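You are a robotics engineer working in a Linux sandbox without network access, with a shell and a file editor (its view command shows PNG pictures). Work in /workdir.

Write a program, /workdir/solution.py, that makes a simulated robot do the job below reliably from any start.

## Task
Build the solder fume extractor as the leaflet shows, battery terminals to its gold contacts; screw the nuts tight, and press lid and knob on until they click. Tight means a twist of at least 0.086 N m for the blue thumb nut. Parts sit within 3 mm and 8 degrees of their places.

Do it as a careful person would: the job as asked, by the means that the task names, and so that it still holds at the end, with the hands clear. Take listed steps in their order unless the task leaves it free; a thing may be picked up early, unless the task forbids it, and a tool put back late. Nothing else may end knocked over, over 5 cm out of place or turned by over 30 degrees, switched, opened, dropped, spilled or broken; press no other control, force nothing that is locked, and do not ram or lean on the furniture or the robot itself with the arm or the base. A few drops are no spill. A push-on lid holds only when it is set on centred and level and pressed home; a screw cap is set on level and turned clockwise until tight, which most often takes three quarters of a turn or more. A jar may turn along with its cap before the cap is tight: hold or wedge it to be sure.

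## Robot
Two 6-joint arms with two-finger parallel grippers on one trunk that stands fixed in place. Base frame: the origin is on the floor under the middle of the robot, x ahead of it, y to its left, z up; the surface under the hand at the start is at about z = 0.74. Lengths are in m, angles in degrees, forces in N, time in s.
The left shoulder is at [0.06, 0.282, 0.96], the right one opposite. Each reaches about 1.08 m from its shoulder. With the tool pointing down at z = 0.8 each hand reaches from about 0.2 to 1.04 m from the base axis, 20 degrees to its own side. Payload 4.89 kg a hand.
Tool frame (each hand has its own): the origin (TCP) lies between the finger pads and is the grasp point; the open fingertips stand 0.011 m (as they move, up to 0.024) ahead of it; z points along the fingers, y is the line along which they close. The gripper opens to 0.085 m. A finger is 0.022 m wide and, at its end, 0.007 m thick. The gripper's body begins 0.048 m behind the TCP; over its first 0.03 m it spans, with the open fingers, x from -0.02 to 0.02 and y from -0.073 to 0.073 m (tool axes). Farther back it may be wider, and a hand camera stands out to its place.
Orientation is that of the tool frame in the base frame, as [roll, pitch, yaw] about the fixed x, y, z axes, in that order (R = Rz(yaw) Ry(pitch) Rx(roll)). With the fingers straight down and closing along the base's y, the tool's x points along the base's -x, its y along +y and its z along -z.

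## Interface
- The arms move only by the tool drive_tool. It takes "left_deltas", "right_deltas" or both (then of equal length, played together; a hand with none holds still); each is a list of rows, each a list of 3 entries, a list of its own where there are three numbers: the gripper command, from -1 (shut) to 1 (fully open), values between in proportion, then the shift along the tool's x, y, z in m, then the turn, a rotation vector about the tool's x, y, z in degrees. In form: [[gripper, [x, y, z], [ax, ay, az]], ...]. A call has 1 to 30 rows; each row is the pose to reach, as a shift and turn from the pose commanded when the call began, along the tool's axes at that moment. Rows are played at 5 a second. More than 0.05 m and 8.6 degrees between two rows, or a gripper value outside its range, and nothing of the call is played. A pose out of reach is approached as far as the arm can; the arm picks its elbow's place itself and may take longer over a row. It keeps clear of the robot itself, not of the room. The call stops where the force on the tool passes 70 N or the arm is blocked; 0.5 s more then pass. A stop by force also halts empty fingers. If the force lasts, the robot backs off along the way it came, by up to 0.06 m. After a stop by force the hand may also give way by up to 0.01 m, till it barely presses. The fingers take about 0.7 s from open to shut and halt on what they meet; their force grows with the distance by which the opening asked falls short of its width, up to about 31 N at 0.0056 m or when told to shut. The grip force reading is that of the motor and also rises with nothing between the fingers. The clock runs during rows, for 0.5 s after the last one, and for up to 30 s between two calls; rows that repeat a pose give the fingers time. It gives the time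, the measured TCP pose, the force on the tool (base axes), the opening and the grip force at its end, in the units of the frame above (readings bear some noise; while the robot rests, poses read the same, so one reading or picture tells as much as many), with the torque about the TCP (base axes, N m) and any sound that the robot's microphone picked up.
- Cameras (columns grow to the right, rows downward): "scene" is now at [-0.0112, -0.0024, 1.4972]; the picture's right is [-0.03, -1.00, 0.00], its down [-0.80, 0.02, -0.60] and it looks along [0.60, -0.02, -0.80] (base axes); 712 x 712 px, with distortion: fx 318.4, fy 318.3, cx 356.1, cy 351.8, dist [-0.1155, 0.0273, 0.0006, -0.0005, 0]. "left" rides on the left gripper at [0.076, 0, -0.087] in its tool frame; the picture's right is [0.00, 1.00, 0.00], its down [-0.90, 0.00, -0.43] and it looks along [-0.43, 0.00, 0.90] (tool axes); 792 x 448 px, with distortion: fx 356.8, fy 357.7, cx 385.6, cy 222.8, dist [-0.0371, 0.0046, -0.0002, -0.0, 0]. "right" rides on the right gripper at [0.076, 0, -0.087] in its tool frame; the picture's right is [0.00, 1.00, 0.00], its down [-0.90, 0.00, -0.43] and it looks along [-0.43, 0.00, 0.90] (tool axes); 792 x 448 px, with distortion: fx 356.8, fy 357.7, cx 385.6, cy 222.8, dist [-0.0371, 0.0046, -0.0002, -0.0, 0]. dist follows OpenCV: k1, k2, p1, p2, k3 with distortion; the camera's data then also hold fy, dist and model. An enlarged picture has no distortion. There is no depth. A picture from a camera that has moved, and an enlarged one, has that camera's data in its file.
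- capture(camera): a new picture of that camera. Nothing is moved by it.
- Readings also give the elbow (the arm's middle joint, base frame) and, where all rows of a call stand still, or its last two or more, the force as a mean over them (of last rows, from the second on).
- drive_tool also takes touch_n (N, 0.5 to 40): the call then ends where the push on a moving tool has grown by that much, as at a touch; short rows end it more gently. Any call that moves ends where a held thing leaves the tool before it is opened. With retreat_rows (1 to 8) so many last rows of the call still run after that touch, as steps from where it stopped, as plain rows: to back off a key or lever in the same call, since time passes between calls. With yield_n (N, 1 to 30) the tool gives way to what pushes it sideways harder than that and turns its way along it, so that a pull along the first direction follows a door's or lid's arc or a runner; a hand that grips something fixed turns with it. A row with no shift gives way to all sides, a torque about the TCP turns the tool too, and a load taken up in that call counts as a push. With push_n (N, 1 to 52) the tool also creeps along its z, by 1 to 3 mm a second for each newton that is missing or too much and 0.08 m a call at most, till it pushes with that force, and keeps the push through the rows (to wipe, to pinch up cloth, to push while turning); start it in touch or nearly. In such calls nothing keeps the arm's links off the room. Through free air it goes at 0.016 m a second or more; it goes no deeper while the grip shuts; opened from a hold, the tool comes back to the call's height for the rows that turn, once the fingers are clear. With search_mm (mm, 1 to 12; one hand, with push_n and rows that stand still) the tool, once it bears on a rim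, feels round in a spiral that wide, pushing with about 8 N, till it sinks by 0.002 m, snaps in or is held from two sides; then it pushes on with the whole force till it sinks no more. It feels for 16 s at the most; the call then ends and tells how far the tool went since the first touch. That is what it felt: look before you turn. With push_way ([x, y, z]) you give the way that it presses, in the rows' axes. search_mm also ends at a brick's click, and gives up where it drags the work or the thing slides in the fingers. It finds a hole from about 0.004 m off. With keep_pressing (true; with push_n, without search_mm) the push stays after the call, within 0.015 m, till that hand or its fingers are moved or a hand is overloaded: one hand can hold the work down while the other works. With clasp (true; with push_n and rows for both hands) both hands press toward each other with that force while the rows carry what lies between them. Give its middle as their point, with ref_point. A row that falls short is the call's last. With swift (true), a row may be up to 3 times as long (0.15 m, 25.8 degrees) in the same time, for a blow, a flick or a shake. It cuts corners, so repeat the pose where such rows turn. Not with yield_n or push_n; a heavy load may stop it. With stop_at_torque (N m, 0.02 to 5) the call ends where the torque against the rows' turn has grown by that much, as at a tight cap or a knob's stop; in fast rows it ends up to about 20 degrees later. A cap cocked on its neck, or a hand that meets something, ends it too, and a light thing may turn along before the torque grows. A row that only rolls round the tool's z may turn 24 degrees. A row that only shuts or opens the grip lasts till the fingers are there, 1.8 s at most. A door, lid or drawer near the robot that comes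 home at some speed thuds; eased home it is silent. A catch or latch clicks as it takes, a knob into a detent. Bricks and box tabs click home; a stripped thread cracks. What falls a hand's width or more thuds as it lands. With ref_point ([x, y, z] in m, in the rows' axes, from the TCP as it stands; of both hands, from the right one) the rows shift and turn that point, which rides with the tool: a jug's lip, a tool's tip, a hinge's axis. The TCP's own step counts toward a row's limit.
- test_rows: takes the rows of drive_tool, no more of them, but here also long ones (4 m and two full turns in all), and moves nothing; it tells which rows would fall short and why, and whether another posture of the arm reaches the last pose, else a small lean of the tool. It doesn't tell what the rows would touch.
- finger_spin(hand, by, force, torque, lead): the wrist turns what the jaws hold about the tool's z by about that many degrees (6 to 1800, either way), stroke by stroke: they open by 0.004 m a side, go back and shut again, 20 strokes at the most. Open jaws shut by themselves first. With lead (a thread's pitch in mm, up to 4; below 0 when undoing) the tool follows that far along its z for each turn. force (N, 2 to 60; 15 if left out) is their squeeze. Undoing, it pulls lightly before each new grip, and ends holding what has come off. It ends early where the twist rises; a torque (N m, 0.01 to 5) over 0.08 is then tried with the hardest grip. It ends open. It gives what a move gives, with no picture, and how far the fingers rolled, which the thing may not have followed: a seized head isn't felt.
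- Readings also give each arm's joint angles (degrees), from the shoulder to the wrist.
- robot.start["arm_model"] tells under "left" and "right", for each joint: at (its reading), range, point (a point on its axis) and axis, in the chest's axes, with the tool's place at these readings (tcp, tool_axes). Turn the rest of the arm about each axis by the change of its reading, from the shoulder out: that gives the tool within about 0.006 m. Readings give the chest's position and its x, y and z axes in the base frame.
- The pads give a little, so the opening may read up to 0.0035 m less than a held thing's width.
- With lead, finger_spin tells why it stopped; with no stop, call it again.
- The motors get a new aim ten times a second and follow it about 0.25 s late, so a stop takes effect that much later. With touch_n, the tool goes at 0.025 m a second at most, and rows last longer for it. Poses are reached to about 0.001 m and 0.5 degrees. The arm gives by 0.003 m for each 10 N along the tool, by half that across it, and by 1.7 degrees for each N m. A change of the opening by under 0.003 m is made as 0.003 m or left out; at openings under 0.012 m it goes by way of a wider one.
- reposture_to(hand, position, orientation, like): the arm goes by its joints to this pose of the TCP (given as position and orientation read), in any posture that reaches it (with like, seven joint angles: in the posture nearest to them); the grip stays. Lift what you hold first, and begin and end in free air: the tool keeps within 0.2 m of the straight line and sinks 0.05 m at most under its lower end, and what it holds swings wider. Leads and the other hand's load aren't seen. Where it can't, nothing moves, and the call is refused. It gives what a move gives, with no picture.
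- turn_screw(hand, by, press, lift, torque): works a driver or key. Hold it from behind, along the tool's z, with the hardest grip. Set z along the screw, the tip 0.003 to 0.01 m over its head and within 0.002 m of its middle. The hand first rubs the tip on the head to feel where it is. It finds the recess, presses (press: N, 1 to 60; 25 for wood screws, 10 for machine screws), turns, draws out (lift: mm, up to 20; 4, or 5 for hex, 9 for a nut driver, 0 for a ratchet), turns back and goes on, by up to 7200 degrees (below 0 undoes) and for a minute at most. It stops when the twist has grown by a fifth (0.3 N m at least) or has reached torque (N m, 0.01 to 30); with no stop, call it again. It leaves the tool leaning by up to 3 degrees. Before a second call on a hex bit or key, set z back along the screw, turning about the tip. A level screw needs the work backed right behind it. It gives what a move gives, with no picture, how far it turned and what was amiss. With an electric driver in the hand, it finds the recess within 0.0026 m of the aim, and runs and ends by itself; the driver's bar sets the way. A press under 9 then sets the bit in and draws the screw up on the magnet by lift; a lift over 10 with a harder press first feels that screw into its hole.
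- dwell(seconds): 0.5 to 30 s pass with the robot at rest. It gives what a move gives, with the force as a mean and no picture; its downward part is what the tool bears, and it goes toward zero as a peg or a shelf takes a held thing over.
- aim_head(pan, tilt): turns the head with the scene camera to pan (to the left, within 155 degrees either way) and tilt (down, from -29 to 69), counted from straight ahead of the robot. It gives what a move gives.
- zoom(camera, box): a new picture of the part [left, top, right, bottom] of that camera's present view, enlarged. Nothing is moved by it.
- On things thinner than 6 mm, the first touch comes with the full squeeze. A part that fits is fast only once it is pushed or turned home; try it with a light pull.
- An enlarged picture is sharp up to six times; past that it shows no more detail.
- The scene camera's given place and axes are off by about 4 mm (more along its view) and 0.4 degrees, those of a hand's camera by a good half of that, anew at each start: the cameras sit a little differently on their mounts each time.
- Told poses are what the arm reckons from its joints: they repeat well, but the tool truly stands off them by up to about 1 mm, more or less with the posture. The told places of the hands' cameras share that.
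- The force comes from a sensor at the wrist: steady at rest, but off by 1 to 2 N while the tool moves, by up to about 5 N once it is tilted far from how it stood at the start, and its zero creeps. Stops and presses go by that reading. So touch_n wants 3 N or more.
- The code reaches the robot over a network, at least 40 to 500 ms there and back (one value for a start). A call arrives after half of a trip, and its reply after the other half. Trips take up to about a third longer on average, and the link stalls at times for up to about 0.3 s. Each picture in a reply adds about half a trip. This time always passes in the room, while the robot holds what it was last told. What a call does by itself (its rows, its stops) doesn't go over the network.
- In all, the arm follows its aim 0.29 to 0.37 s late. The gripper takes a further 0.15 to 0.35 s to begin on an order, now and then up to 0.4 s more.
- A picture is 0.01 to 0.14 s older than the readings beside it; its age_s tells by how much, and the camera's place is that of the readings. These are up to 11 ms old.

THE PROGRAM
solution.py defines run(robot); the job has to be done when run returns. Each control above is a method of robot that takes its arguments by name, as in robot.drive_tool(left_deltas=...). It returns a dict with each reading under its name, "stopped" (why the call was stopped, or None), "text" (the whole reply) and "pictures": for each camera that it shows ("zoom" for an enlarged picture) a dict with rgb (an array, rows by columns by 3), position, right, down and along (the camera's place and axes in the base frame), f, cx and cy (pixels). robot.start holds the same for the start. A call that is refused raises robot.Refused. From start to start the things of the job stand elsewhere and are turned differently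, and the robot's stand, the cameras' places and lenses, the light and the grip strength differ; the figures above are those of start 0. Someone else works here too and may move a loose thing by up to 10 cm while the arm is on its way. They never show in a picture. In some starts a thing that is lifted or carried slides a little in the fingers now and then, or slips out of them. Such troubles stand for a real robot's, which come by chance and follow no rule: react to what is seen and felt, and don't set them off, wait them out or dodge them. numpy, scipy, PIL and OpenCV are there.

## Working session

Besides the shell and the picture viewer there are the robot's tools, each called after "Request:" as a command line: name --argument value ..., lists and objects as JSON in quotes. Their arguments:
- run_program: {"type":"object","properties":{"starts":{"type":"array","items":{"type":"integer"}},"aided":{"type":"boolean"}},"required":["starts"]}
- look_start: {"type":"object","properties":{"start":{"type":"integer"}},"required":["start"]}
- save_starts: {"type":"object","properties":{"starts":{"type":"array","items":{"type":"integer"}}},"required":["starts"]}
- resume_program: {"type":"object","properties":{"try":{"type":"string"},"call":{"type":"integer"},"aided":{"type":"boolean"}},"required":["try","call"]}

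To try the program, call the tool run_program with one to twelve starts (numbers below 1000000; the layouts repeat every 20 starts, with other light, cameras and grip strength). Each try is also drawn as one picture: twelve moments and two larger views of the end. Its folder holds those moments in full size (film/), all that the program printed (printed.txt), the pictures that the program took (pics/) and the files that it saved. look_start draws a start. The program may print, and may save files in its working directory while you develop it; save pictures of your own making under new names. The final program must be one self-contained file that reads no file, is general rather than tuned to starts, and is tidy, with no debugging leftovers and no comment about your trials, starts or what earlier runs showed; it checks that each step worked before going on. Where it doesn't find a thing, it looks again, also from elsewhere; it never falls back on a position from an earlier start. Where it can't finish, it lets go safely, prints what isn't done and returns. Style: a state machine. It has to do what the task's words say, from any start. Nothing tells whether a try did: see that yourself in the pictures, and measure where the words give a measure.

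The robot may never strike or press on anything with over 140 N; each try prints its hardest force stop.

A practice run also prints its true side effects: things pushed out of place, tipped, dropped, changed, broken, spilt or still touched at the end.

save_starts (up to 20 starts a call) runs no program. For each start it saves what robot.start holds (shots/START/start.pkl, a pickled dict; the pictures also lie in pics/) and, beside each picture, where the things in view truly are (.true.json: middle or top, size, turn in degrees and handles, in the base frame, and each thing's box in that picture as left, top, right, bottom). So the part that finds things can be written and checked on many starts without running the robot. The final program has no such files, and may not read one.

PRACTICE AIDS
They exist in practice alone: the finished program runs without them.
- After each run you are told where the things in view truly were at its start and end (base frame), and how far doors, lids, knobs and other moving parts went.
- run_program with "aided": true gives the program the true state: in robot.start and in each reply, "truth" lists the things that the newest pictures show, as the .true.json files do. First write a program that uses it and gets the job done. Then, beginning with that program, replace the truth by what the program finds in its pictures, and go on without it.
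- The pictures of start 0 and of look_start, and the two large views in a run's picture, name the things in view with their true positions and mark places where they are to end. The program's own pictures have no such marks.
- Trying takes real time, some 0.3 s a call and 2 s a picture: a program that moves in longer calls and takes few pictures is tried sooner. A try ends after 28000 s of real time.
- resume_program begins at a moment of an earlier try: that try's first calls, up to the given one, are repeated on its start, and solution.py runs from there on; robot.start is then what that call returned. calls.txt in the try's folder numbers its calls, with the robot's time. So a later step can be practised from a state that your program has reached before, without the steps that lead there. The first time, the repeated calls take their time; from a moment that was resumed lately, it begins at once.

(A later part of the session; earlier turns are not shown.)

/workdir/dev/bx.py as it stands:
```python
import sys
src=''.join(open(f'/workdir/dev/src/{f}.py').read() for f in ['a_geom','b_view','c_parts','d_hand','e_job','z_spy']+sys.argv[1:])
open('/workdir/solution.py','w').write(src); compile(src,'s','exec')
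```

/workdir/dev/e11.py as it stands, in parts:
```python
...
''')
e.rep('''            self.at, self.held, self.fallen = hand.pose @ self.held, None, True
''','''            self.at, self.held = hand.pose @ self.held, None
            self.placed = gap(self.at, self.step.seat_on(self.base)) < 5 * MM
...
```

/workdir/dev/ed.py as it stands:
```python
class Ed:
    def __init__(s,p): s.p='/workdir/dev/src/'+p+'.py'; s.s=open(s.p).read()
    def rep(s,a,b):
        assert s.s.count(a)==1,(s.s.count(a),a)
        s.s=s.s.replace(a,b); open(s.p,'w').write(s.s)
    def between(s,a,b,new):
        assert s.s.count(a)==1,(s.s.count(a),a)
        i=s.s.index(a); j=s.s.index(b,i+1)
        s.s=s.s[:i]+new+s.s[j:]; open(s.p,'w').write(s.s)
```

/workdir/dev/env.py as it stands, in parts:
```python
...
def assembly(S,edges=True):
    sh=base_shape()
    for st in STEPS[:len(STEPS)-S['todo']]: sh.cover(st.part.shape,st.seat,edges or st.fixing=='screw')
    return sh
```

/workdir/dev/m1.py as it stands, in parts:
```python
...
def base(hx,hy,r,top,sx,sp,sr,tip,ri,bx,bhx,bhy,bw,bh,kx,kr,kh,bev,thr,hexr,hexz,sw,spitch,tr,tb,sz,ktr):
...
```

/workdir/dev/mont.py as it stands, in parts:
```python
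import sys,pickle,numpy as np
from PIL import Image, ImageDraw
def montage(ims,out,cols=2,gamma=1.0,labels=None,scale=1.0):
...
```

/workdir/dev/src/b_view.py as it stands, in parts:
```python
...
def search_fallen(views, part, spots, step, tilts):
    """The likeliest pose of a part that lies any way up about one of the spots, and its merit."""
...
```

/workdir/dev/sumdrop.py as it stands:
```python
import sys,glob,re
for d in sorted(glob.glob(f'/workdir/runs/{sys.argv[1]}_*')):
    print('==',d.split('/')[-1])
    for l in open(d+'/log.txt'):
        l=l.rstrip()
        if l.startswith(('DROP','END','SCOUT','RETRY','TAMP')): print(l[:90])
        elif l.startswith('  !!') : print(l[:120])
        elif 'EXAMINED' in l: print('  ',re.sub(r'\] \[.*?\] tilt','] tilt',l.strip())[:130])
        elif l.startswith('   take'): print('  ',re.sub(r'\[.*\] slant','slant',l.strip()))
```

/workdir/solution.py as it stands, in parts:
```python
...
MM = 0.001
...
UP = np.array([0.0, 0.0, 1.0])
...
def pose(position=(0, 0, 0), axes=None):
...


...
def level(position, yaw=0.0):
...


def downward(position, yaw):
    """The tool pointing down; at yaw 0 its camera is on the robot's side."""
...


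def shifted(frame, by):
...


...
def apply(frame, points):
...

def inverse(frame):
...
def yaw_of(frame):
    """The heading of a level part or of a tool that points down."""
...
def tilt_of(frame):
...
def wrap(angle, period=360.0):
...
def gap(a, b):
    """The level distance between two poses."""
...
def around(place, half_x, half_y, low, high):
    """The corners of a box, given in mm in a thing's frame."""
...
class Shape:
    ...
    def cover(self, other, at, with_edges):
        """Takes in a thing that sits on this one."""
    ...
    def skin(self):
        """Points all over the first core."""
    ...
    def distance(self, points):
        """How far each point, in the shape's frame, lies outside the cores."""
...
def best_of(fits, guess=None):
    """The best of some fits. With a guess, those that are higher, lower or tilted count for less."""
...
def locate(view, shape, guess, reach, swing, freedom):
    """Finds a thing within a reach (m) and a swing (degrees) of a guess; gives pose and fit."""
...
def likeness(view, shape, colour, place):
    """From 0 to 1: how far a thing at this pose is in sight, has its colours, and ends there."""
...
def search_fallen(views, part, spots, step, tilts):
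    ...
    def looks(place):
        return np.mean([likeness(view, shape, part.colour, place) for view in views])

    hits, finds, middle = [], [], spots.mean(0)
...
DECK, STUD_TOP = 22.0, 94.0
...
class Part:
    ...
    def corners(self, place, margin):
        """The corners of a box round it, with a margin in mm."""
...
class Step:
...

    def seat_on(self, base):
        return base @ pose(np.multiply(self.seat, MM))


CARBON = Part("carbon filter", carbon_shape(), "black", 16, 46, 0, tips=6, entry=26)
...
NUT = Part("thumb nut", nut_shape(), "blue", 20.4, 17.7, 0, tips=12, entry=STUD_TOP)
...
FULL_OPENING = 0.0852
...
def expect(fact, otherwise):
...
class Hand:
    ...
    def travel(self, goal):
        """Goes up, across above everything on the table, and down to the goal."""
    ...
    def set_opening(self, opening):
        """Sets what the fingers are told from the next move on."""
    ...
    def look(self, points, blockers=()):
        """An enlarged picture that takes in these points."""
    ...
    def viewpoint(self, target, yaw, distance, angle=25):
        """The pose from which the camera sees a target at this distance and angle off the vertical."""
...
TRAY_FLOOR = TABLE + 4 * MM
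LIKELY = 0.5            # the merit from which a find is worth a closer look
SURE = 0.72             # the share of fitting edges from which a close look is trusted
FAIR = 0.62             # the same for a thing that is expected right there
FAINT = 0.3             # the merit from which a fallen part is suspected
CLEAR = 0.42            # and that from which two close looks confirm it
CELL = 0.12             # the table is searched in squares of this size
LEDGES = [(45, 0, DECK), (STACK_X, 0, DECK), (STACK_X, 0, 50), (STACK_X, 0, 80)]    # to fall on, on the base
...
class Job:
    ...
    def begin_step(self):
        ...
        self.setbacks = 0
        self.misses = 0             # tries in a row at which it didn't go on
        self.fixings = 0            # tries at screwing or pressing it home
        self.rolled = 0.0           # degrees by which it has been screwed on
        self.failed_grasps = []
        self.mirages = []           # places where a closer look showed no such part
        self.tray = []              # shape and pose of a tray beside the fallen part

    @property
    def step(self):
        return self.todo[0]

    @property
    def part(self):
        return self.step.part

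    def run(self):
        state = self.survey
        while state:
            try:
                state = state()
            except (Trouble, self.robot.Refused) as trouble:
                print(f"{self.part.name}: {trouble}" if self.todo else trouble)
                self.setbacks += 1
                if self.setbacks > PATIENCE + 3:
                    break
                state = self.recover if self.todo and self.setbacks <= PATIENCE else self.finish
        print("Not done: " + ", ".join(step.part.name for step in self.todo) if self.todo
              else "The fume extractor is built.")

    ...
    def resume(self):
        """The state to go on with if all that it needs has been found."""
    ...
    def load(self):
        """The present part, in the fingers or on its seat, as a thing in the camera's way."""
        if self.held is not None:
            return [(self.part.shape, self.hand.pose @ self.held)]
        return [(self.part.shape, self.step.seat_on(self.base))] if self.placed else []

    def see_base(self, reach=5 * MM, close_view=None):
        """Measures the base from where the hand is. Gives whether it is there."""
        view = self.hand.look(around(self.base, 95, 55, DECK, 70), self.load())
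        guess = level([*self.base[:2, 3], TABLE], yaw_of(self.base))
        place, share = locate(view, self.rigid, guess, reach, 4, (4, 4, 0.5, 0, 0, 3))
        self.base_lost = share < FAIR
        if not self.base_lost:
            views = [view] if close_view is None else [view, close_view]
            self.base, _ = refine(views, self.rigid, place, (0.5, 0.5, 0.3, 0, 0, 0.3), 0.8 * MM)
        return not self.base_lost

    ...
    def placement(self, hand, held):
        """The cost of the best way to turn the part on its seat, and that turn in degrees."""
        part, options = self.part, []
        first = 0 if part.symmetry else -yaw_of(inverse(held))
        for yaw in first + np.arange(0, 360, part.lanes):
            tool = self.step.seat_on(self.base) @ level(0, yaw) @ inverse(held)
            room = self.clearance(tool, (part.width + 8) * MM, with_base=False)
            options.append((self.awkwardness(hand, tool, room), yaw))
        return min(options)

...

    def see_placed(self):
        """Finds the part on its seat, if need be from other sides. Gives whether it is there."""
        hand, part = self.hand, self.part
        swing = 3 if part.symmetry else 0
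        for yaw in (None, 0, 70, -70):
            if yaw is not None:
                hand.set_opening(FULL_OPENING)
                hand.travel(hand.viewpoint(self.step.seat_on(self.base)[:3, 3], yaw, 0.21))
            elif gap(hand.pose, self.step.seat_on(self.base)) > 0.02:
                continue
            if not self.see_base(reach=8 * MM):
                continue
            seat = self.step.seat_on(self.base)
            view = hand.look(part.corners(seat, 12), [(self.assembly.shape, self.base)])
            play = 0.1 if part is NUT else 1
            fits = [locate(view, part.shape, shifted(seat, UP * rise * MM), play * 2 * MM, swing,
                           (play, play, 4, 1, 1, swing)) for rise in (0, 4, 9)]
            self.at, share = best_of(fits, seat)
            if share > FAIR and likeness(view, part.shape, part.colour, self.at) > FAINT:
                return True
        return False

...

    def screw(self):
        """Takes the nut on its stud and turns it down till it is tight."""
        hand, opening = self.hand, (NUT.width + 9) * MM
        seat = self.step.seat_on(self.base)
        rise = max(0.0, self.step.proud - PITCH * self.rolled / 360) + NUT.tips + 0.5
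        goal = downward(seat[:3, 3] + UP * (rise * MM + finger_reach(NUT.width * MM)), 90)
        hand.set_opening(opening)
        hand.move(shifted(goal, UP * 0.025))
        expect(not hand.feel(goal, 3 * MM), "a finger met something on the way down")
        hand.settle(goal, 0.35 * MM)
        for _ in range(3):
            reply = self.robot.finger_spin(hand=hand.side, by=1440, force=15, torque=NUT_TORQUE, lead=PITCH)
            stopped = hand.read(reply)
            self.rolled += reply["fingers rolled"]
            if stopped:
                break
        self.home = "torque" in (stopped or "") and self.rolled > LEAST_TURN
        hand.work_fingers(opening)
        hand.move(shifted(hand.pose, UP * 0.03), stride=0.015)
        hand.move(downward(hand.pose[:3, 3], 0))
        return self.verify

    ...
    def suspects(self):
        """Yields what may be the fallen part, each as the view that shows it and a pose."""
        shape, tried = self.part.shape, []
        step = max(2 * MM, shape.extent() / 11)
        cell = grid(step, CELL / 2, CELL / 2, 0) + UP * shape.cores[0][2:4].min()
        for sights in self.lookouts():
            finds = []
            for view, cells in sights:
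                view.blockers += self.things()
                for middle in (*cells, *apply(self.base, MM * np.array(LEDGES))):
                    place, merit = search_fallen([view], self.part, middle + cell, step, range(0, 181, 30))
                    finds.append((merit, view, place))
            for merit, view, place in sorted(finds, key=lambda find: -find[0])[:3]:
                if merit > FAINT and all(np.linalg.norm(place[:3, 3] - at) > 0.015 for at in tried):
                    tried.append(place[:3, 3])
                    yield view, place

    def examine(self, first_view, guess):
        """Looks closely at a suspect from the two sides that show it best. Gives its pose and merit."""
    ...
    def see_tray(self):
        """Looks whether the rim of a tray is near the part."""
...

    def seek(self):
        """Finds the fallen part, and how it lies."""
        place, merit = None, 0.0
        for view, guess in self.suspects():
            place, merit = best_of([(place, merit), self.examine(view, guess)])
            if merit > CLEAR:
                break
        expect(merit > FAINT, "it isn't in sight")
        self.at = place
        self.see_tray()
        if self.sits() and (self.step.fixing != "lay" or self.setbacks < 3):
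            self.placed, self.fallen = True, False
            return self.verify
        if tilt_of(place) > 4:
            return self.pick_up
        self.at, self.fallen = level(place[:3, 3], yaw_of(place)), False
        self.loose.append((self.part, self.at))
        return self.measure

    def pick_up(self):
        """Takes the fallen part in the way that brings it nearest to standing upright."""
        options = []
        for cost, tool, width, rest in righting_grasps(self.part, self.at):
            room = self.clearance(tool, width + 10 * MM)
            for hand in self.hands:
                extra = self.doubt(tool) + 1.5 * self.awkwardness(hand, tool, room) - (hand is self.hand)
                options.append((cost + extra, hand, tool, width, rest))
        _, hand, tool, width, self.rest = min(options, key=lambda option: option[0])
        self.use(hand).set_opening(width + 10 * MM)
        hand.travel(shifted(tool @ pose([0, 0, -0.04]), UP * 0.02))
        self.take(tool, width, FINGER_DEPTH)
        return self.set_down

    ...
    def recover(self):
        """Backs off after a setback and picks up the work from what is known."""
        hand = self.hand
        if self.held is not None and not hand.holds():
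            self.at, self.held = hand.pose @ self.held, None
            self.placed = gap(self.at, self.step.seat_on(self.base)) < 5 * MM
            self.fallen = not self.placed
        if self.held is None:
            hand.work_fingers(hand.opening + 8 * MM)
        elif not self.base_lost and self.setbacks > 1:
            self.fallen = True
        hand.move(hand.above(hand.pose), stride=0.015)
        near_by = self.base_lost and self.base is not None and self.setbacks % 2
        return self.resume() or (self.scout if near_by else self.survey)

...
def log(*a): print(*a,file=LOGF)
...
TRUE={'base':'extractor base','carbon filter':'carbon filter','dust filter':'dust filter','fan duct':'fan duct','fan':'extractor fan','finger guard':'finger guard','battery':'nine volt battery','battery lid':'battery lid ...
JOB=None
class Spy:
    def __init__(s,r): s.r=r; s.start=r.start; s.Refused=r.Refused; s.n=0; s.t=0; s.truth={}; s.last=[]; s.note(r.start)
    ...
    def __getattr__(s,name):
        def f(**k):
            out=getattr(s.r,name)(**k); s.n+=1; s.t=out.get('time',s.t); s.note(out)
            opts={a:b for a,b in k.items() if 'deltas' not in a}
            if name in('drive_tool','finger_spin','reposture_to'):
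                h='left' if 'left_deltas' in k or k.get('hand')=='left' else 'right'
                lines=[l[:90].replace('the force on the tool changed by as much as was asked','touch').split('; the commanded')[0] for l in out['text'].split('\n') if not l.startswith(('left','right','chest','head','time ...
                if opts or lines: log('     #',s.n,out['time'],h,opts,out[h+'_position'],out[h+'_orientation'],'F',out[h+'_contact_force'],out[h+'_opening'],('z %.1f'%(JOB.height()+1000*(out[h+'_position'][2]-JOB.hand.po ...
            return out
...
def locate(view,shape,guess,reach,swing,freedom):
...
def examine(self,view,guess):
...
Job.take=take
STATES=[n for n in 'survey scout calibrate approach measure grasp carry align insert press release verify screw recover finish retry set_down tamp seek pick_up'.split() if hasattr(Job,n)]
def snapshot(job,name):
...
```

```bash
cd /workdir/runs; grep -B5 "get there\|at 72 N (" 018_start82/log.txt | cut -c1-330 | head -40; grep -A12 "^PICK_UP battery lid call 494" 018_start82/log.txt | cut -c1-230
```

```text
    fallen? 0.49 [482.7  20.7 772.8] [ 69.   68.  -69.3] tilt 89
   suspect 676 [482.7  20.7 772.8] [ 69.   68.  -69.3] tilt 89 real 5202
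   EXAMINED 680 0.44 [471.6  26.  792.8] [89.2 10.5 -9.8] tilt 90 truth d 14.8 tilt 90 at [0.479, 0.016, 0.78] real 5299
PICK_UP battery lid call 681 t 3000 real 5314
   take right [476.9   1.1 814.6] [-111.9  118.    43.6] slant 32 yaw 90 width 36.4 rest tilt 0 room 43.9 tray 0
  !! Trouble("the right hand doesn't get there")
--
   TRUTH 764 battery lid [0.478, 0.011, 0.78] -71.0 tilt 90
   TRUTH 764 blue thumb nut [0.46, -0.008, 0.832] -175.0 tilt 0
   TRUTH 764 blue thumb nut [0.51, -0.008, 0.832] 147.0 tilt 0
   TRUTH 764 blue thumb nut [0.51, -0.058, 0.832] 148.0 tilt 0
   TRUTH 764 blue thumb nut [0.46, -0.058, 0.832] 143.0 tilt 0
     # 765 3675.5 right {} [0.4862, -0.0182, 0.8397] [-147.5, 0.5, 179.4] F [-3.0, 5.9, 8.9] 0.0477  ['stops so far: 1, the hardest at 72 N', 'stopped in row 2 (right hand): the force on the tool passed its limit at 72 N (the reading']
  !! Trouble('the right hand was stopped: stopped in row 2 (right hand): the force on the tool passed its limit at 72 N (the readings are from after the stop); the commanded pose is now the measured one')
--
     # 850 4320.3 right {} [0.6333, -0.4849, 0.8827] [-179.9, -0.1, -110.3] F [0.4, 1.6, -1.9] 0.0853  ['stops so far: 1, the hardest at 72 N']
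   EXAMINED 851 0.17 [ 637.1 -476.2  731.8] [ 5.5 20.3 30.9] tilt 21 truth d 515.1 tilt 90 at [0.478, 0.011, 0.78] real 8808
PICK_UP battery lid call 852 t 4320 real 8825
     # 853 4356.8 right {} [0.4912, -0.0248, 0.8653] [163.7, 30.9, -97.2] F [3.8, 0.5, 5.9] 0.0473  ['stops so far: 1, the hardest at 72 N']
     # 854 4357.9 right {} [0.4912, -0.0249, 0.8636] [163.7, 30.7, -97.3] F [9.0, 2.0, 13.3] 0.0481  ['stops so far: 1, the hardest at 72 N']
  !! Trouble("the right hand doesn't get there")
--
PICK_UP battery lid call 945 t 5041 real 10537
     # 946 5077.2 right {} [0.4639, -0.0249, 0.8715] [-179.3, 30.2, -89.1] F [-0.2, 1.0, -2.9] 0.0464  ['stops so far: 1, the hardest at 72 N']
   take right [465.   -4.5 817.7] [-110.7  109.9   29.6] slant 30 yaw 90 width 36.4 rest tilt 0 room 57.7 tray 0
     # 947 5078.3 right {} [0.4667, -0.0232, 0.8542] [-178.9, 30.4, -88.9] F [1.6, -0.4, 9.4] 0.0473  ['stops so far: 1, the hardest at 72 N']
     # 948 5079.4 right {} [0.4677, -0.0225, 0.8535] [-178.7, 30.1, -89.4] F [5.3, 0.7, 19.3] 0.0483  ['stops so far: 1, the hardest at 72 N']
  !! Trouble("the right hand doesn't get there")
--
   EXAMINED 1008 0.22 [455.3 -37.9 742.4] [ 0.3 34.8 -0.5] tilt 35 truth d 59.3 tilt 90 at [0.478, 0.011, 0.78] real 11740
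   suspect 1008 [468.7 -25.2 722.9] [-15.3  63.1 -18.1] tilt 65 real 11740
     # 1009 5564.4 right {} [0.4582, -0.0243, 0.8474] [-179.6, -0.1, -179.8] F [0.9, 1.3, -1.8] 0.0853  ['stops so far: 1, the hardest at 72 N']
     # 1011 5568.5 right {} [0.4725, -0.0443, 0.8512] [-179.1, 0.3, -110.3] F [1.5, -0.4, 6.5] 0.0861  ['stops so far: 1, the hardest at 72 N']
     # 1012 5569.6 right {} [0.4721, -0.0443, 0.8512] [-179.0, 0.4, -110.1] F [3.1, -2.6, 12.9] 0.0857  ['stops so far: 1, the hardest at 72 N']
  !! Trouble("the right hand doesn't get there")
PICK_UP battery lid call 494 t 1631 real 2239
   take right [652.5   9.6 789.9] [ 36.1 155.9  -6.4] slant 20 yaw -26 width 58.7 rest tilt 90 room 3.0 tray 0
     # 497 1672.1 right {'touch_n': 4} [0.6524, 0.0097, 0.79] [179.9, 20.5, 153.7] F [-0.3, 1.5, 0.4] 0.0693  []
   TRUTH 499 battery lid [0.661, 0.006, 0.808] 102.0 tilt 90
SET_DOWN battery lid call 500 t 1677 real 2259
   TRUTH 501 extractor base [0.486, 0.015, 0.787] 90.0 tilt 0
   TRUTH 501 carbon filter [0.486, -0.026, 0.77] 180.0 tilt 0
   TRUTH 501 dust filter [0.486, -0.025, 0.782] 179.0 tilt 0
   TRUTH 501 fan duct [0.486, -0.028, 0.778] 180.0 tilt 0
   TRUTH 501 extractor fan [0.486, -0.027, 0.806] 180.0 tilt 0
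   TRUTH 501 finger guard [0.486, -0.027, 0.825] 180.0 tilt 0
   TRUTH 501 nine volt battery [0.484, 0.045, 0.772] 90.0 tilt 4
   TRUTH 501 battery lid [0.479, 0.015, 0.799] 62.0 tilt 90
```

```bash
cd /workdir/dev; cat > e12.py <<'EOF'
from ed import Ed
e=Ed('e_job')
e.rep('''FAIR = 0.62             # the same for a thing that is expected right there
FAINT = 0.3             # the merit from which a fallen part is suspected
CLEAR = 0.42            # and that from which two close looks confirm it
''','''FAIR = 0.62             # the same for the base or the held part, which can't be far off
SEATED = 0.8            # and for a part on its seat, among the base's own edges
FAINT = 0.3             # the merit from which a fallen part is suspected
''')
e.rep("# the merit from which a find is worth a closer look","# the merit from which a find is believed")
e.rep('''        """The present part, in the fingers or on its seat, as a thing in the camera's way."""
        if self.held is not None:
            return [(self.part.shape, self.hand.pose @ self.held)]
        return [(self.part.shape, self.step.seat_on(self.base))] if self.placed else []
''','''        """The part in the fingers, if any, as a thing in the camera's way."""
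        return [] if self.held is None else [(self.part.shape, self.hand.pose @ self.held)]
''')
e.rep('''        view = self.hand.look(around(self.base, 95, 55, DECK, 70), self.load())
''','''        view = self.hand.look(around(self.base, 95, 55, DECK, 70),
                              self.load() or [(self.part.shape, self.seat)])
''')
e.rep('''    def run(self):
''','''    @property
    def seat(self):
        return self.base @ pose(np.multiply(self.step.seat, MM))

    def run(self):
''')
e.between('    def see_placed(self):','    def screw(self):','''    def seat_views(self):
        """Yields close views of the seat from one side after another, with the base measured anew."""
        hand = self.hand
        for yaw in (None, 0, 70, -70):
            if yaw is not None:
                hand.set_opening(FULL_OPENING)
                hand.travel(hand.viewpoint(self.seat[:3, 3], yaw, 0.21))
            elif gap(hand.pose, self.seat) > 0.02:
                continue
            if self.see_base(reach=8 * MM):
                yield hand.look(self.part.corners(self.seat, 12), [(self.assembly.shape, self.base)])

    def see_placed(self, view):
        """Measures the part at its seat. Gives whether it is there."""
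        part = self.part
        swing, play = 3 if part.symmetry else 0, 0.1 if part is NUT else 1
        fits = [locate(view, part.shape, shifted(self.seat, UP * rise * MM), play * 2 * MM, swing,
                       (play, play, 4, 1, 1, swing)) for rise in (0, 4, 9)]
        place, share = best_of(fits, self.seat)
        if share < SEATED or likeness(view, part.shape, part.colour, place) < FAINT:
            return False
        self.at = place
        return True

    def sits(self):
        """Whether the part was last seen fit to stay on its seat, or to be screwed or pressed home."""
        off, symmetry = inverse(self.seat) @ self.at, self.part.symmetry
        slack = 2.0 if self.step.fixing == "lay" else 3.5
        skew = max(tilt_of(off), abs(wrap(yaw_of(off), symmetry)) if symmetry else 0)
        return max(gap(off, pose()) / MM, off[2, 3] / MM - self.step.proud, skew / 2) < slack

    def verify(self):
        """Looks whether the part sits as it should, and sends for what is still to be done to it."""
        step, part = self.step, self.part
        self.placed = any(map(self.see_placed, self.seat_views())) or self.home
        self.fallen = not self.placed
        expect(self.placed, "it isn't on its seat")
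        if not (self.home or step.fixing == "lay" and self.sits()):
            self.fixings += 1
            expect(self.fixings <= 5, "it doesn't go home")
            if not self.sits():
                return self.reclaim
            return self.screw if step.fixing == "screw" else self.tamp
        self.assembly.shape.cover(part.shape, step.seat, with_edges=False)
        self.rigid.cover(part.shape, step.seat, with_edges=step.fixing != "lay")
        self.todo.pop(0)
        self.begin_step()
        return (self.resume() or self.survey) if self.todo else self.finish

''')
e.rep('''        seat = self.step.seat_on(self.base)
        rise =''','''        rise =''')
e.rep("goal = downward(seat[:3, 3] + UP","goal = downward(self.seat[:3, 3] + UP")
e.rep("tool = self.step.seat_on(self.base) @ level(0, yaw)","tool = self.seat @ level(0, yaw)")
e.rep('''            self.at, self.held = hand.pose @ self.held, None
            self.placed = gap(self.at, self.step.seat_on(self.base)) < 5 * MM
            self.fallen = not self.placed
''','''            self.at, self.held, self.fallen = hand.pose @ self.held, None, True
''')
e.rep('''                    finds.append((merit, view, place))
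            for merit, view, place in sorted(finds, key=lambda find: -find[0])[:3]:
                if merit > FAINT and all(np.linalg.norm(place[:3, 3] - at) > 0.015 for at in tried):
''','''                    if merit > FAINT:
                        finds.append((merit - 2 * gap(place, self.at), view, place))
            for _, view, place in sorted(finds, key=lambda find: -find[0])[:3]:
                if all(np.linalg.norm(place[:3, 3] - at) > 0.015 for at in tried):
''')
e.between('    def seek(self):','    def pick_up(self):','''    def seek(self):
        """Finds the fallen part and how it lies: on its seat, or anywhere about."""
        view = next(self.seat_views(), None)
        expect(view, "the base isn't where it was")
        if not self.see_placed(view):
            finds = (self.examine(*suspect) for suspect in self.suspects())
            self.at = next((place for place, merit in finds if merit > LIKELY), None)
            if self.at is None:
                print(f"{self.part.name}: it is nowhere to be seen")
                return self.finish
            self.see_tray()
        return self.verify if self.sits() and (self.step.fixing != "lay" or self.setbacks < 3) else self.reclaim

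    def reclaim(self):
        """Goes for a part that was found out of its place."""
        self.placed, self.fallen = False, tilt_of(self.at) > 4
        if self.fallen:
            return self.pick_up
        self.at = level(self.at[:3, 3], yaw_of(self.at))
        self.loose.append((self.part, self.at))
        return self.measure

''')
c=Ed('c_parts')
c.rep('''
    def seat_on(self, base):
        return base @ pose(np.multiply(self.seat, MM))
''','')
b=Ed('b_view')
b.rep('''        return np.mean([likeness(view, shape, part.colour, place) for view in views])
''','''        skin = apply(place, shape.skin())
        sunk = np.any([thing.distance(apply(inverse(at), skin)) < -2 * MM for thing, at in views[0].blockers], 0)
        return max(0, 1 - 3 * sunk.mean()) * np.mean([likeness(view, shape, part.colour, place) for view in views])
''')
z=Ed('z_spy')
z.rep("seek pick_up'","seek reclaim pick_up'")
z.rep("            out=getattr(s.r,name)(**k);","            if time.time()-T0>LIMIT: log('END time limit'); raise SystemError('practice time limit')\n            out=getattr(s.r,name)(**k);")
z.rep("JOB=None\n","JOB=None; LIMIT=2400\n")
EOF
python3 e12.py; grep -n "seat_on" src/*.py env.py; cat >> env.py <<'EOF'
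Step.seat_on=lambda self,base: base@pose(np.multiply(self.seat,MM))
EOF
python3 bx.py x_slip; python3 -m pyflakes ../solution.py 2>&1 | head; grep -n "def world" -A8 drops.py
```

```text
src/e_proto.py:45:        blk=lambda: [(p.shape,p.seat_on(base)) for p in done]
src/e_proto.py:78:            seat=part.seat_on(base); seat[2,3]=base[2,3]+z*MM
src/e_proto.py:104:        seat=part.seat_on(base); R=part.width/2+10
src/x_ins.py:6:    blk=[(p.shape,p.seat_on(base)) for p in STEPS[:5]]
src/x_ins.py:9:        seat=part.seat_on(base); seat[2,3]=base[2,3]+z*MM
python3.13: No module named pyflakes
22:def world(s):
23-    sh=base_shape()
24-    for st in STEPS[:s['built']]: sh.cover(st.part.shape,st.seat,False)
25-    return [(sh,s['base'])]+[(leaflet_shape(),p) for p in s['foot']]
26-def pair(run,n):
27-    k=[i for i,s in enumerate(CLOSE) if s['run']==run and s['n']==n][0]; return CLOSE[k],CLOSE[k+1]
```

```bash
cd /workdir/dev; cat > e13.py <<'EOF'
from ed import Ed
e=Ed('e_job')
e.rep('''        self.rolled = 0.0 ''','''        self.rightings = 0          # tries at setting it upright
        self.rolled = 0.0 ''')
e.rep('''nearest to standing upright."""
''','''nearest to standing upright."""
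        self.rightings += 1
        expect(self.rightings <= 7, "it doesn't stay upright")
''')
EOF
python3 e13.py; python3 bx.py x_slip
```

```text
(no output)
```

Request:
run_program --starts '[81,83]' --aided true

```text
start 81: the program crashed; ended at 1776 s after 438 calls; force stops 0; side effects: none; picture: runs/019_start81/film.png
truly, at the start (base frame, m): extractor base middle [0.566, -0.036, 0.787], turned 131.0 degrees; carbon filter middle [0.657, -0.2, 0.752], turned -90.0 degrees; dust filter middle [0.657, -0.282, 0.751], turned -90.0 degrees; fan duct middle [0.547, 0.239, 0.76], turned -90.0 degrees; extractor fan middle [0.547, 0.145, 0.756], turned -90.0 degrees; finger guard middle [0.651, 0.239, 0.75], turned -90.0 degrees; nine volt battery middle [0.551, -0.19, 0.752], turned -90.0 degrees; battery lid middle [0.551, -0.254, 0.754], turned -90.0 degrees; speed knob middle [0.551, -0.316, 0.752], turned -90.0 degrees; blue thumb nut middle [0.622, 0.173, 0.754], turned -90.0 degrees; blue thumb nut middle [0.672, 0.173, 0.754], turned -90.0 degrees; blue thumb nut middle [0.622, 0.123, 0.754], turned -90.0 degrees; blue thumb nut middle [0.672, 0.123, 0.754], turned -90.0 degrees; filter parts tray middle [0.599, -0.252, 0.746], turned -90.0 degrees; fan parts tray middle [0.599, 0.192, 0.746], turned -90.0 degrees
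truly, at the end (base frame, m): extractor base middle [0.567, -0.036, 0.787], turned 131.0 degrees; fan duct middle [0.595, -0.069, 0.778], turned -49.0 degrees; extractor fan middle [0.595, -0.068, 0.806], turned 41.0 degrees; finger guard middle [0.595, -0.068, 0.825], turned -49.0 degrees; nine volt battery middle [0.551, -0.194, 0.752], turned -90.0 degrees; battery lid middle [0.551, -0.258, 0.754], turned -90.0 degrees; speed knob middle [0.551, -0.32, 0.752], turned -90.0 degrees; blue thumb nut middle [0.629, -0.071, 0.832], turned 37.0 degrees; blue thumb nut middle [0.672, 0.173, 0.754], turned -90.0 degrees; blue thumb nut middle [0.622, 0.123, 0.754], turned -90.0 degrees; blue thumb nut middle [0.672, 0.123, 0.754], turned -90.0 degrees; filter parts tray middle [0.599, -0.256, 0.746], turned -90.0 degrees; fume extractor leaflet middle [0.87, 0.045, 0.873], turned -86.0 degrees; orange workshop t-shirt middle [0.609, -0.539, 0.776], its own corners (two of the hem, then the upper outer ends) [[0.613, -0.458, 0.742], [0.632, -0.534, 0.741], [0.511, -0.555, 0.741], [0.682, -0.478, 0.743]], the middle of its top edge [0.557, -0.629, 0.742], 17% lying open; fan parts tray middle [0.599, 0.192, 0.746], turned -90.0 degrees
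carbon filter: a close look doesn't show it
carbon filter: let fall for practice
carbon filter: the right hand was stopped: stopped in row 24 (right hand): the held thing left the tool; the commanded pose is now the measured one
dust filter: let fall for practice
fan duct: let fall for practice
fan: let fall for practice
finger guard: let fall for practice
thumb nut: let fall for practice
Traceback (most recent call last):
  File "solution.py", line 1825, in run
    job.run()
    ~~~~~~~^^
  File "solution.py", line 1079, in run
    state = state()
  File "solution.py", line 1802, in g
    try: r=f(self)
           ~^^^^^^
  File "solution.py", line 1536, in screw
    reply = self.robot.finger_spin(hand=hand.side, by=1440, force=15, torque=NUT_TORQUE, lead=PITCH)
  File "solution.py", line 1730, in f
    if time.time()-T0>LIMIT: log('END time limit'); raise SystemError('practice time limit')
                                                    ^^^^^^^^^^^^^^^^^^^^^^^^^^^^^^^^^^^^^^^^
SystemError: practice time limit

start 83: the program crashed; ended at 1920 s after 482 calls; force stops 0; side effects: none; picture: runs/019_start83/film.png
truly, at the start (base frame, m): extractor base middle [0.61, 0.011, 0.787], turned -15.0 degrees; carbon filter middle [0.657, -0.2, 0.752], turned -90.0 degrees; dust filter middle [0.657, -0.282, 0.751], turned -90.0 degrees; fan duct middle [0.547, 0.239, 0.76], turned -90.0 degrees; extractor fan middle [0.547, 0.145, 0.756], turned -90.0 degrees; finger guard middle [0.651, 0.239, 0.75], turned -90.0 degrees; nine volt battery middle [0.551, -0.19, 0.752], turned -90.0 degrees; battery lid middle [0.59, -0.246, 0.754], turned 97.0 degrees; speed knob middle [0.551, -0.316, 0.752], turned -90.0 degrees; blue thumb nut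 middle [0.622, 0.173, 0.754], turned -90.0 degrees; blue thumb nut middle [0.672, 0.173, 0.754], turned -90.0 degrees; blue thumb nut middle [0.622, 0.123, 0.754], turned -90.0 degrees; blue thumb nut middle [0.672, 0.123, 0.754], turned -90.0 degrees; filter parts tray middle [0.599, -0.252, 0.746], turned -90.0 degrees; fan parts tray middle [0.599, 0.192, 0.746], turned -90.0 degrees; fume extractor leaflet middle [0.876, -0.036, 0.873], turned -88.0 degrees
truly, at the end (base frame, m): extractor base middle [0.608, 0.013, 0.787], turned -15.0 degrees; fan duct middle [0.567, 0.023, 0.778], turned -105.0 degrees; extractor fan middle [0.567, 0.024, 0.806], turned -15.0 degrees; finger guard middle [0.567, 0.024, 0.825], turned -105.0 degrees; nine volt battery middle [0.417, 0.014, 0.753], turned 88.0 degrees; battery lid middle [0.59, -0.246, 0.754], turned 97.0 degrees; speed knob middle [0.551, -0.316, 0.752], turned -90.0 degrees; blue thumb nut middle [0.536, 0.006, 0.832], turned 54.0 degrees; blue thumb nut middle [0.585, -0.007, 0.832], turned -137.0 degrees; blue thumb nut middle [0.598, 0.042, 0.832], turned 175.0 degrees; blue thumb nut middle [0.549, 0.055, 0.832], turned 121.0 degrees; fan parts tray middle [0.602, 0.192, 0.746], turned -89.0 degrees; yellow plug middle [0.427, 0.635, 0.746], turned -90.0 degrees; filter parts tray middle [0.599, -0.252, 0.746], turned -90.0 degrees
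carbon filter: let fall for practice
fan duct: let fall for practice
finger guard: let fall for practice
thumb nut: let fall for practice
thumb nut: let fall for practice
thumb nut: the left hand was stopped: stopped in row 15 (left hand): the held thing left the tool; the commanded pose is now the measured one
battery: let fall for practice
Traceback (most recent call last):
  File "solution.py", line 1825, in run
    job.run()
    ~~~~~~~^^
  File "solution.py", line 1079, in run
    state = state()
  File "solution.py", line 1802, in g
    try: r=f(self)
           ~^^^^^^
  File "solution.py", line 1628, in seek
    self.at = next((place for place, merit in finds if merit > LIKELY), None)
              ~~~~^^^^^^^^^^^^^^^^^^^^^^^^^^^^^^^^^^^^^^^^^^^^^^^^^^^^^^^^^^^
  File "solution.py", line 1628, in <genexpr>
    self.at = next((place for place, merit in finds if merit > LIKELY), None)
                                              ^^^^^
  File "solution.py", line 1627, in <genexpr>
    finds = (self.examine(*suspect) for suspect in self.suspects())
             ~~~~~~~~~~~~^^^^^^^^^^
  File "solution.py", line 1774, in examine
    p,m=_examine(self,view,guess)
        ~~~~~~~~^^^^^^^^^^^^^^^^^
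  File "solution.py", line 1606, in examine
    hand.travel(tool)
    ~~~~~~~~~~~^^^^^^
  File "solution.py", line 953, in travel
    self.move(*corners, goal)
    ~~~~~~~~~^^^^^^^^^^^^^^^^
  File "solution.py", line 941, in move
    stopped = self.play(path + path[-1:])
  File "solution.py", line 916, in play
    stopped = self.read(self.robot.drive_tool(**{f"{self.side}_deltas": rows}, **options))
                        ~~~~~~~~~~~~~~~~~~~~~^^^^^^^^^^^^^^^^^^^^^^^^^^^^^^^^^^^^^^^^^^^^
  File "solution.py", line 1730, in f
    if time.time()-T0>LIMIT: log('END time limit'); raise SystemError('practice time limit')
                                                    ^^^^^^^^^^^^^^^^^^^^^^^^^^^^^^^^^^^^^^^^
SystemError: practice time limit
```

```bash
cd /workdir/dev; python3 sumdrop.py 019 | cut -c1-150; grep -h "held thing left" ../runs/019_*/log.txt | grep "#" | cut -c1-200; python3 - <<'EOF'
import re,collections,glob
for d in sorted(glob.glob('/workdir/runs/019_*')):
    T=collections.Counter(); N=collections.Counter(); prev=None
    for l in open(d+'/log.txt'):
        m=re.match(r'([A-Z_]+) .* real (\d+)',l)
        if m and not l.startswith('END'):
            if prev: T[prev[0]]+=int(m.group(2))-prev[1]; N[prev[0]]+=1
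            prev=(m.group(1),int(m.group(2)))
    print([(k,v,N[k]) for k,v in T.most_common()])
EOF
```

```text
== 019_start81
  !! Trouble("a close look doesn't show it")
DROP carbon filter call 48 [ 618. -149.  880.]
   EXAMINED 59 0.24 [ 542.9 -109.2  811.3] tilt 76 truth d 95.5 tilt 132 at [0.63, -0.111, 0.762] real 240
   EXAMINED 63 0.23 [534.7 -74.  875.5] tilt 104 truth d 146.6 tilt 132 at [0.63, -0.111, 0.762] real 285
   EXAMINED 67 0.00 None   real 304
   EXAMINED 78 0.17 [561.5 -96.8 775.3] tilt 93 truth d 75.8 tilt 132 at [0.63, -0.111, 0.762] real 421
   EXAMINED 82 0.16 [508.8 -77.1 771.8] tilt 50 truth d 123.6 tilt 132 at [0.63, -0.111, 0.762] real 440
   EXAMINED 88 0.21 [615.4 -56.8 785.1] tilt 90 truth d 59.2 tilt 132 at [0.63, -0.111, 0.762] real 511
   EXAMINED 92 0.58 [ 626.  -106.6  756. ] tilt 46 truth d 0.6 tilt 132 at [0.63, -0.111, 0.762] real 541
   take right slant 32 yaw -39 width 46.0 rest tilt 0 room 6.7 tray 1
   EXAMINED 112 0.83 [376.2 -34.5 755.3] tilt 177 truth d 1.7 tilt 178 at [0.376, -0.035, 0.749] real 629
   take right slant 19 yaw 4 width 46.0 rest tilt 90 room 91.5 tray 0
   EXAMINED 133 0.81 [378.4 -28.3 763.1] tilt 90 truth d 1.2 tilt 90 at [0.379, -0.037, 0.763] real 735
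   take right slant 30 yaw 87 width 46.0 rest tilt 0 room 50.2 tray 0
   EXAMINED 154 0.83 [375.4 -33.8 755.3] tilt 178 truth d 1.0 tilt 180 at [0.376, -0.034, 0.748] real 843
   take right slant 19 yaw 7 width 46.0 rest tilt 90 room 93.8 tray 0
   EXAMINED 176 0.78 [375.7 -27.5 763.1] tilt 90 truth d 0.8 tilt 90 at [0.376, -0.036, 0.763] real 964
   take right slant 30 yaw 88 width 46.0 rest tilt 0 room 50.9 tray 0
  !! Trouble('the right hand was stopped: stopped in row 24 (right hand): the held thing left the tool; the commanded po
   EXAMINED 194 0.62 [472.1 -48.9 738.3] tilt 12 truth d 2.5 tilt 0 at [0.474, -0.051, 0.748] real 1068
   take right slant 12 yaw 14 width 46.0 rest tilt 0 room 9.4 tray 0
   EXAMINED 214 0.93 [375.4 -36.2 739.6] tilt 0 truth d 1.0 tilt 0 at [0.376, -0.037, 0.748] real 1176
DROP dust filter call 248 [593. -68. 804.]
DROP fan duct call 276 [585. -14. 877.]
   EXAMINED 286 0.20 [631.9   1.9 817. ] tilt 57 truth d 82.5 tilt 180 at [0.67, 0.044, 0.756] real 1354
   EXAMINED 290 0.08 [657.1 -11.6 760.2] tilt 62 truth d 45.3 tilt 180 at [0.67, 0.044, 0.756] real 1392
   EXAMINED 294 0.40 [669.4  36.8 735. ] tilt 11 truth d 6.9 tilt 180 at [0.67, 0.044, 0.756] real 1455
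   EXAMINED 305 0.99 [670.7  43.1 740. ] tilt 0 truth d 1.1 tilt 180 at [0.67, 0.044, 0.756] real 1671
DROP fan call 342 [559.  91. 882.]
   EXAMINED 353 0.95 [556.8 115.1 749.3] tilt 8 truth d 1.5 tilt 8 at [0.556, 0.118, 0.761] real 1982
   take left slant 8 yaw 18 width 59.7 rest tilt 0 room 8.2 tray 1
   EXAMINED 374 0.96 [379.4 -38.  740. ] tilt 0 truth d 1.5 tilt 0 at [0.378, -0.038, 0.752] real 2169
DROP finger guard call 410 [593. -67. 858.]
DROP thumb nut call 427 [630. -71. 858.]
END time limit
  !! SystemError('practice time limit')
== 019_start83
DROP carbon filter call 33 [ 657. -199.  828.]
   EXAMINED 44 0.88 [ 656.3 -198.   743.8] tilt 0 truth d 1.3 tilt 0 at [0.657, -0.199, 0.752] real 193
DROP fan duct call 111 [555. 158. 877.]
   EXAMINED 122 0.76 [556.2 174.8 762.9] tilt 38 truth d 1.4 tilt 38 at [0.558, 0.184, 0.775] real 414
   take left slant 18 yaw 72 width 59.7 rest tilt 0 room 8.2 tray 1
   EXAMINED 142 0.87 [422.8  11.4 739.9] tilt 1 truth d 0.9 tilt 0 at [0.422, 0.012, 0.756] real 499
DROP finger guard call 200 [570.  22. 842.]
DROP thumb nut call 217 [587. 101. 875.]
   EXAMINED 228 0.84 [591.2 112.4 744.1] tilt 0 truth d 1.3 tilt 0 at [0.59, 0.112, 0.754] real 668
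DROP thumb nut call 313 [674. 123. 874.]
   EXAMINED 324 0.61 [628.4 170.3 753.5] tilt 90 truth d 1.2 tilt 90 at [0.633, 0.179, 0.753] real 1271
   take left slant 25 yaw -123 width 17.7 rest tilt 0 room 5.7 tray 1
  !! Trouble('the left hand was stopped: stopped in row 15 (left hand): the held thing left the tool; the commanded pose
   EXAMINED 343 0.63 [641.8 109.3 752.3] tilt 89 truth d 1.3 tilt 90 at [0.637, 0.119, 0.753] real 1354
   take left slant 19 yaw -69 width 17.7 rest tilt 0 room 5.1 tray 1
   EXAMINED 366 0.81 [419.6  15.1 740.3] tilt 0 truth d 0.8 tilt 0 at [0.419, 0.015, 0.75] real 1457
DROP battery call 453 [638.   5. 879.]
   EXAMINED 463 0.79 [629.3 -71.2 757.2] tilt 177 truth d 1.1 tilt 180 at [0.63, -0.072, 0.748] real 2318
   take right slant 18 yaw 107 width 45.1 rest tilt 90 room 6.2 tray 0
END time limit
  !! SystemError('practice time limit')
     # 183 805.6 right {} [0.3755, -0.0513, 0.9099] [179.7, -20.4, 168.6] F [0.0, -0.2, -0.4] 0.0365 z 155.0 ['heard: thud', 'stopped in row 24 (right hand): the held thing left the tool']
     # 332 1175.2 left {} [0.5802, 0.1531, 0.9102] [169.0, -3.0, 109.7] F [0.4, -1.1, -0.1] 0.0085 z 146.8 ['heard: thud', 'stopped in row 15 (left hand): the held thing left the tool']
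[('SEEK', 1706, 13), ('GRASP', 93, 9), ('PICK_UP', 90, 7), ('SURVEY', 81, 2), ('SET_DOWN', 63, 7), ('APPROACH', 58, 9), ('CALIBRATE', 44, 2), ('MEASURE', 43, 10), ('INSERT', 26, 3), ('ALIGN', 19, 3), ('VERIFY', 19, 6), ('RECOVER', 13, 8), ('CARRY', 11, 3), ('RELEASE', 5, 3), ('RECLAIM', 0, 10)]
[('SCREW', 985, 4), ('SEEK', 743, 9), ('GRASP', 98, 14), ('INSERT', 76, 8), ('MEASURE', 62, 14), ('PICK_UP', 55, 4), ('CALIBRATE', 52, 2), ('ALIGN', 52, 8), ('SURVEY', 49, 1), ('SET_DOWN', 47, 4), ('APPROACH', 45, 12), ('VERIFY', 41, 13), ('CARRY', 33, 8), ('RELEASE', 22, 8), ('RECOVER', 10, 7), ('RECLAIM', 0, 8)]
```

```bash
cd /workdir/runs; cat > /workdir/dev/pics.py <<'EOF'
import sys,glob,os,cv2,numpy as np
def zoomfile(run,call):
    calls=[int(l.split()[0]) for l in open(f'/workdir/runs/{run}/calls.txt') if l.split()[-1]=='zoom']
    fs=sorted(glob.glob(f'/workdir/runs/{run}/pics/*_zoom.png'),key=lambda p:int(os.path.basename(p).split('_')[0]))
    return dict(zip(calls,fs))[call]
if __name__=='__main__':
    cols=int(sys.argv[1]); ims=[]
    for a in sys.argv[2:]:
        r,c=a.split(':'); im=cv2.imread(zoomfile(r,int(c)) if c.isdigit() else f'/workdir/runs/{r}/{c}.jpg')
        w=1500//cols; im=cv2.resize((255*(im/255.)**(0.75 if c.isdigit() else 1)).astype(np.uint8),(w,w*448//792),interpolation=cv2.INTER_AREA); ims.append(im)
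    while len(ims)%cols: ims.append(0*ims[0])
    cv2.imwrite('/workdir/dev/v/m.png',np.vstack([np.hstack(ims[i:i+cols]) for i in range(0,len(ims),cols)]))
EOF
python3 /workdir/dev/pics.py 2 019_start81:303 019_start81:305 019_start83:140 019_start83:142 019_start81:f133_ex0 019_start81:f133_ex1
```

```text
(no output)
```

View /workdir/dev/v/m.png

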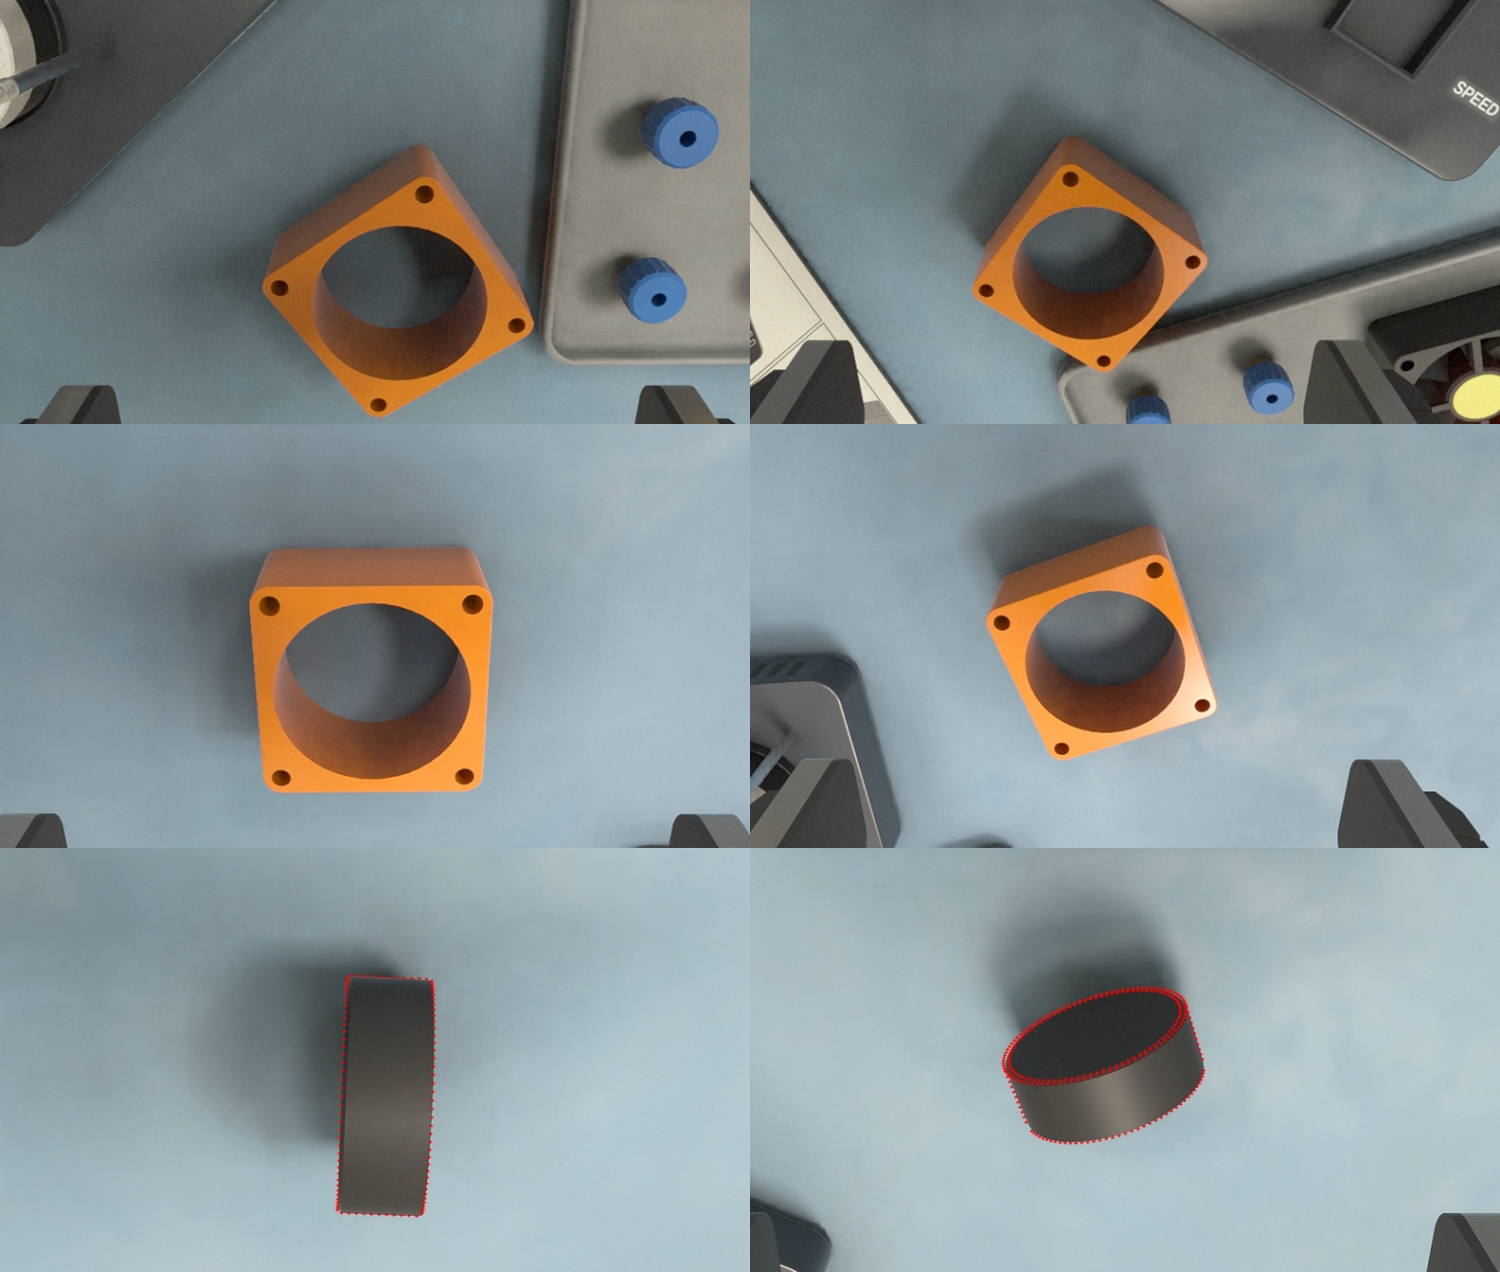

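```bash
cd /workdir/dev; cat > e14.py <<'EOF'
from ed import Ed
b=Ed('b_view')
b.rep('''def search_fallen(views, part, spots, step, tilts):
    """The likeliest pose of a part that lies any way up about one of the spots, and its merit."""
''','''def search_fallen(views, part, spots, step, tilts, hunch=UP):
    """The likeliest pose of a part that lies any way up about one of the spots, and its merit.

    Where the pictures leave it open, its top is taken to face the way of the hunch.
    """
''')
b.rep("0.02 * place[2, 2])","0.02 * hunch @ place[:3, 2])")
e=Ed('e_job')
e.rep('''        return search_fallen(views, self.part, spots, step, range(0, 181, 15))
''','''        hunch = UP + self.at[:3, 2] * [6, 6, 0]     # strong if it was just laid on its side
        return search_fallen(views, self.part, spots, step, range(0, 181, 15), hunch)
''')
EOF
python3 e14.py; grep -h "^END" ../runs/012_*/log.txt | tr '\n' ';'; ls -ld --time-style=full-iso ../runs/012_*/ | awk '{print $7,$9}' | cut -c1-8,19- | tr '\n' ' '; nproc; free -g | head -2
```

```text
END 0 left; t 1354.2 real 2721;END 0 left; t 1399.4 real 2712;END 0 left; t 1329.6 real 2679;END 0 left; t 1360.9 real 2720;END 1 left; t 1828.7 real 3465;END 0 left; t 1350.2 real 2640;END 7 left; t 755.1 real 1260;END 0 left; t 1315.8 real 2705;END 1 left; t 1504.0 real 3070;END 0 left; t 1306.2 real 2662;END 0 left; t 1410.5 real 2769;END 0 left; t 1380.5 real 2723;11:44:42 ../runs/012_start40/ 11:44:38 ../runs/012_start41/ 11:44:40 ../runs/012_start42/ 11:44:40 ../runs/012_start43/ 11:58:42 ../runs/012_start44/ 11:42:43 ../runs/012_start45/ 11:21:11 ../runs/012_start46/ 11:43:40 ../runs/012_start47/ 11:49:35 ../runs/012_start48/ 11:44:03 ../runs/012_start49/ 11:45:49 ../runs/012_start50/ 11:44:43 ../runs/012_start51/ 2
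               total        used        free      shared  buff/cache   available
Mem:               3           0           3           0           0           3
```

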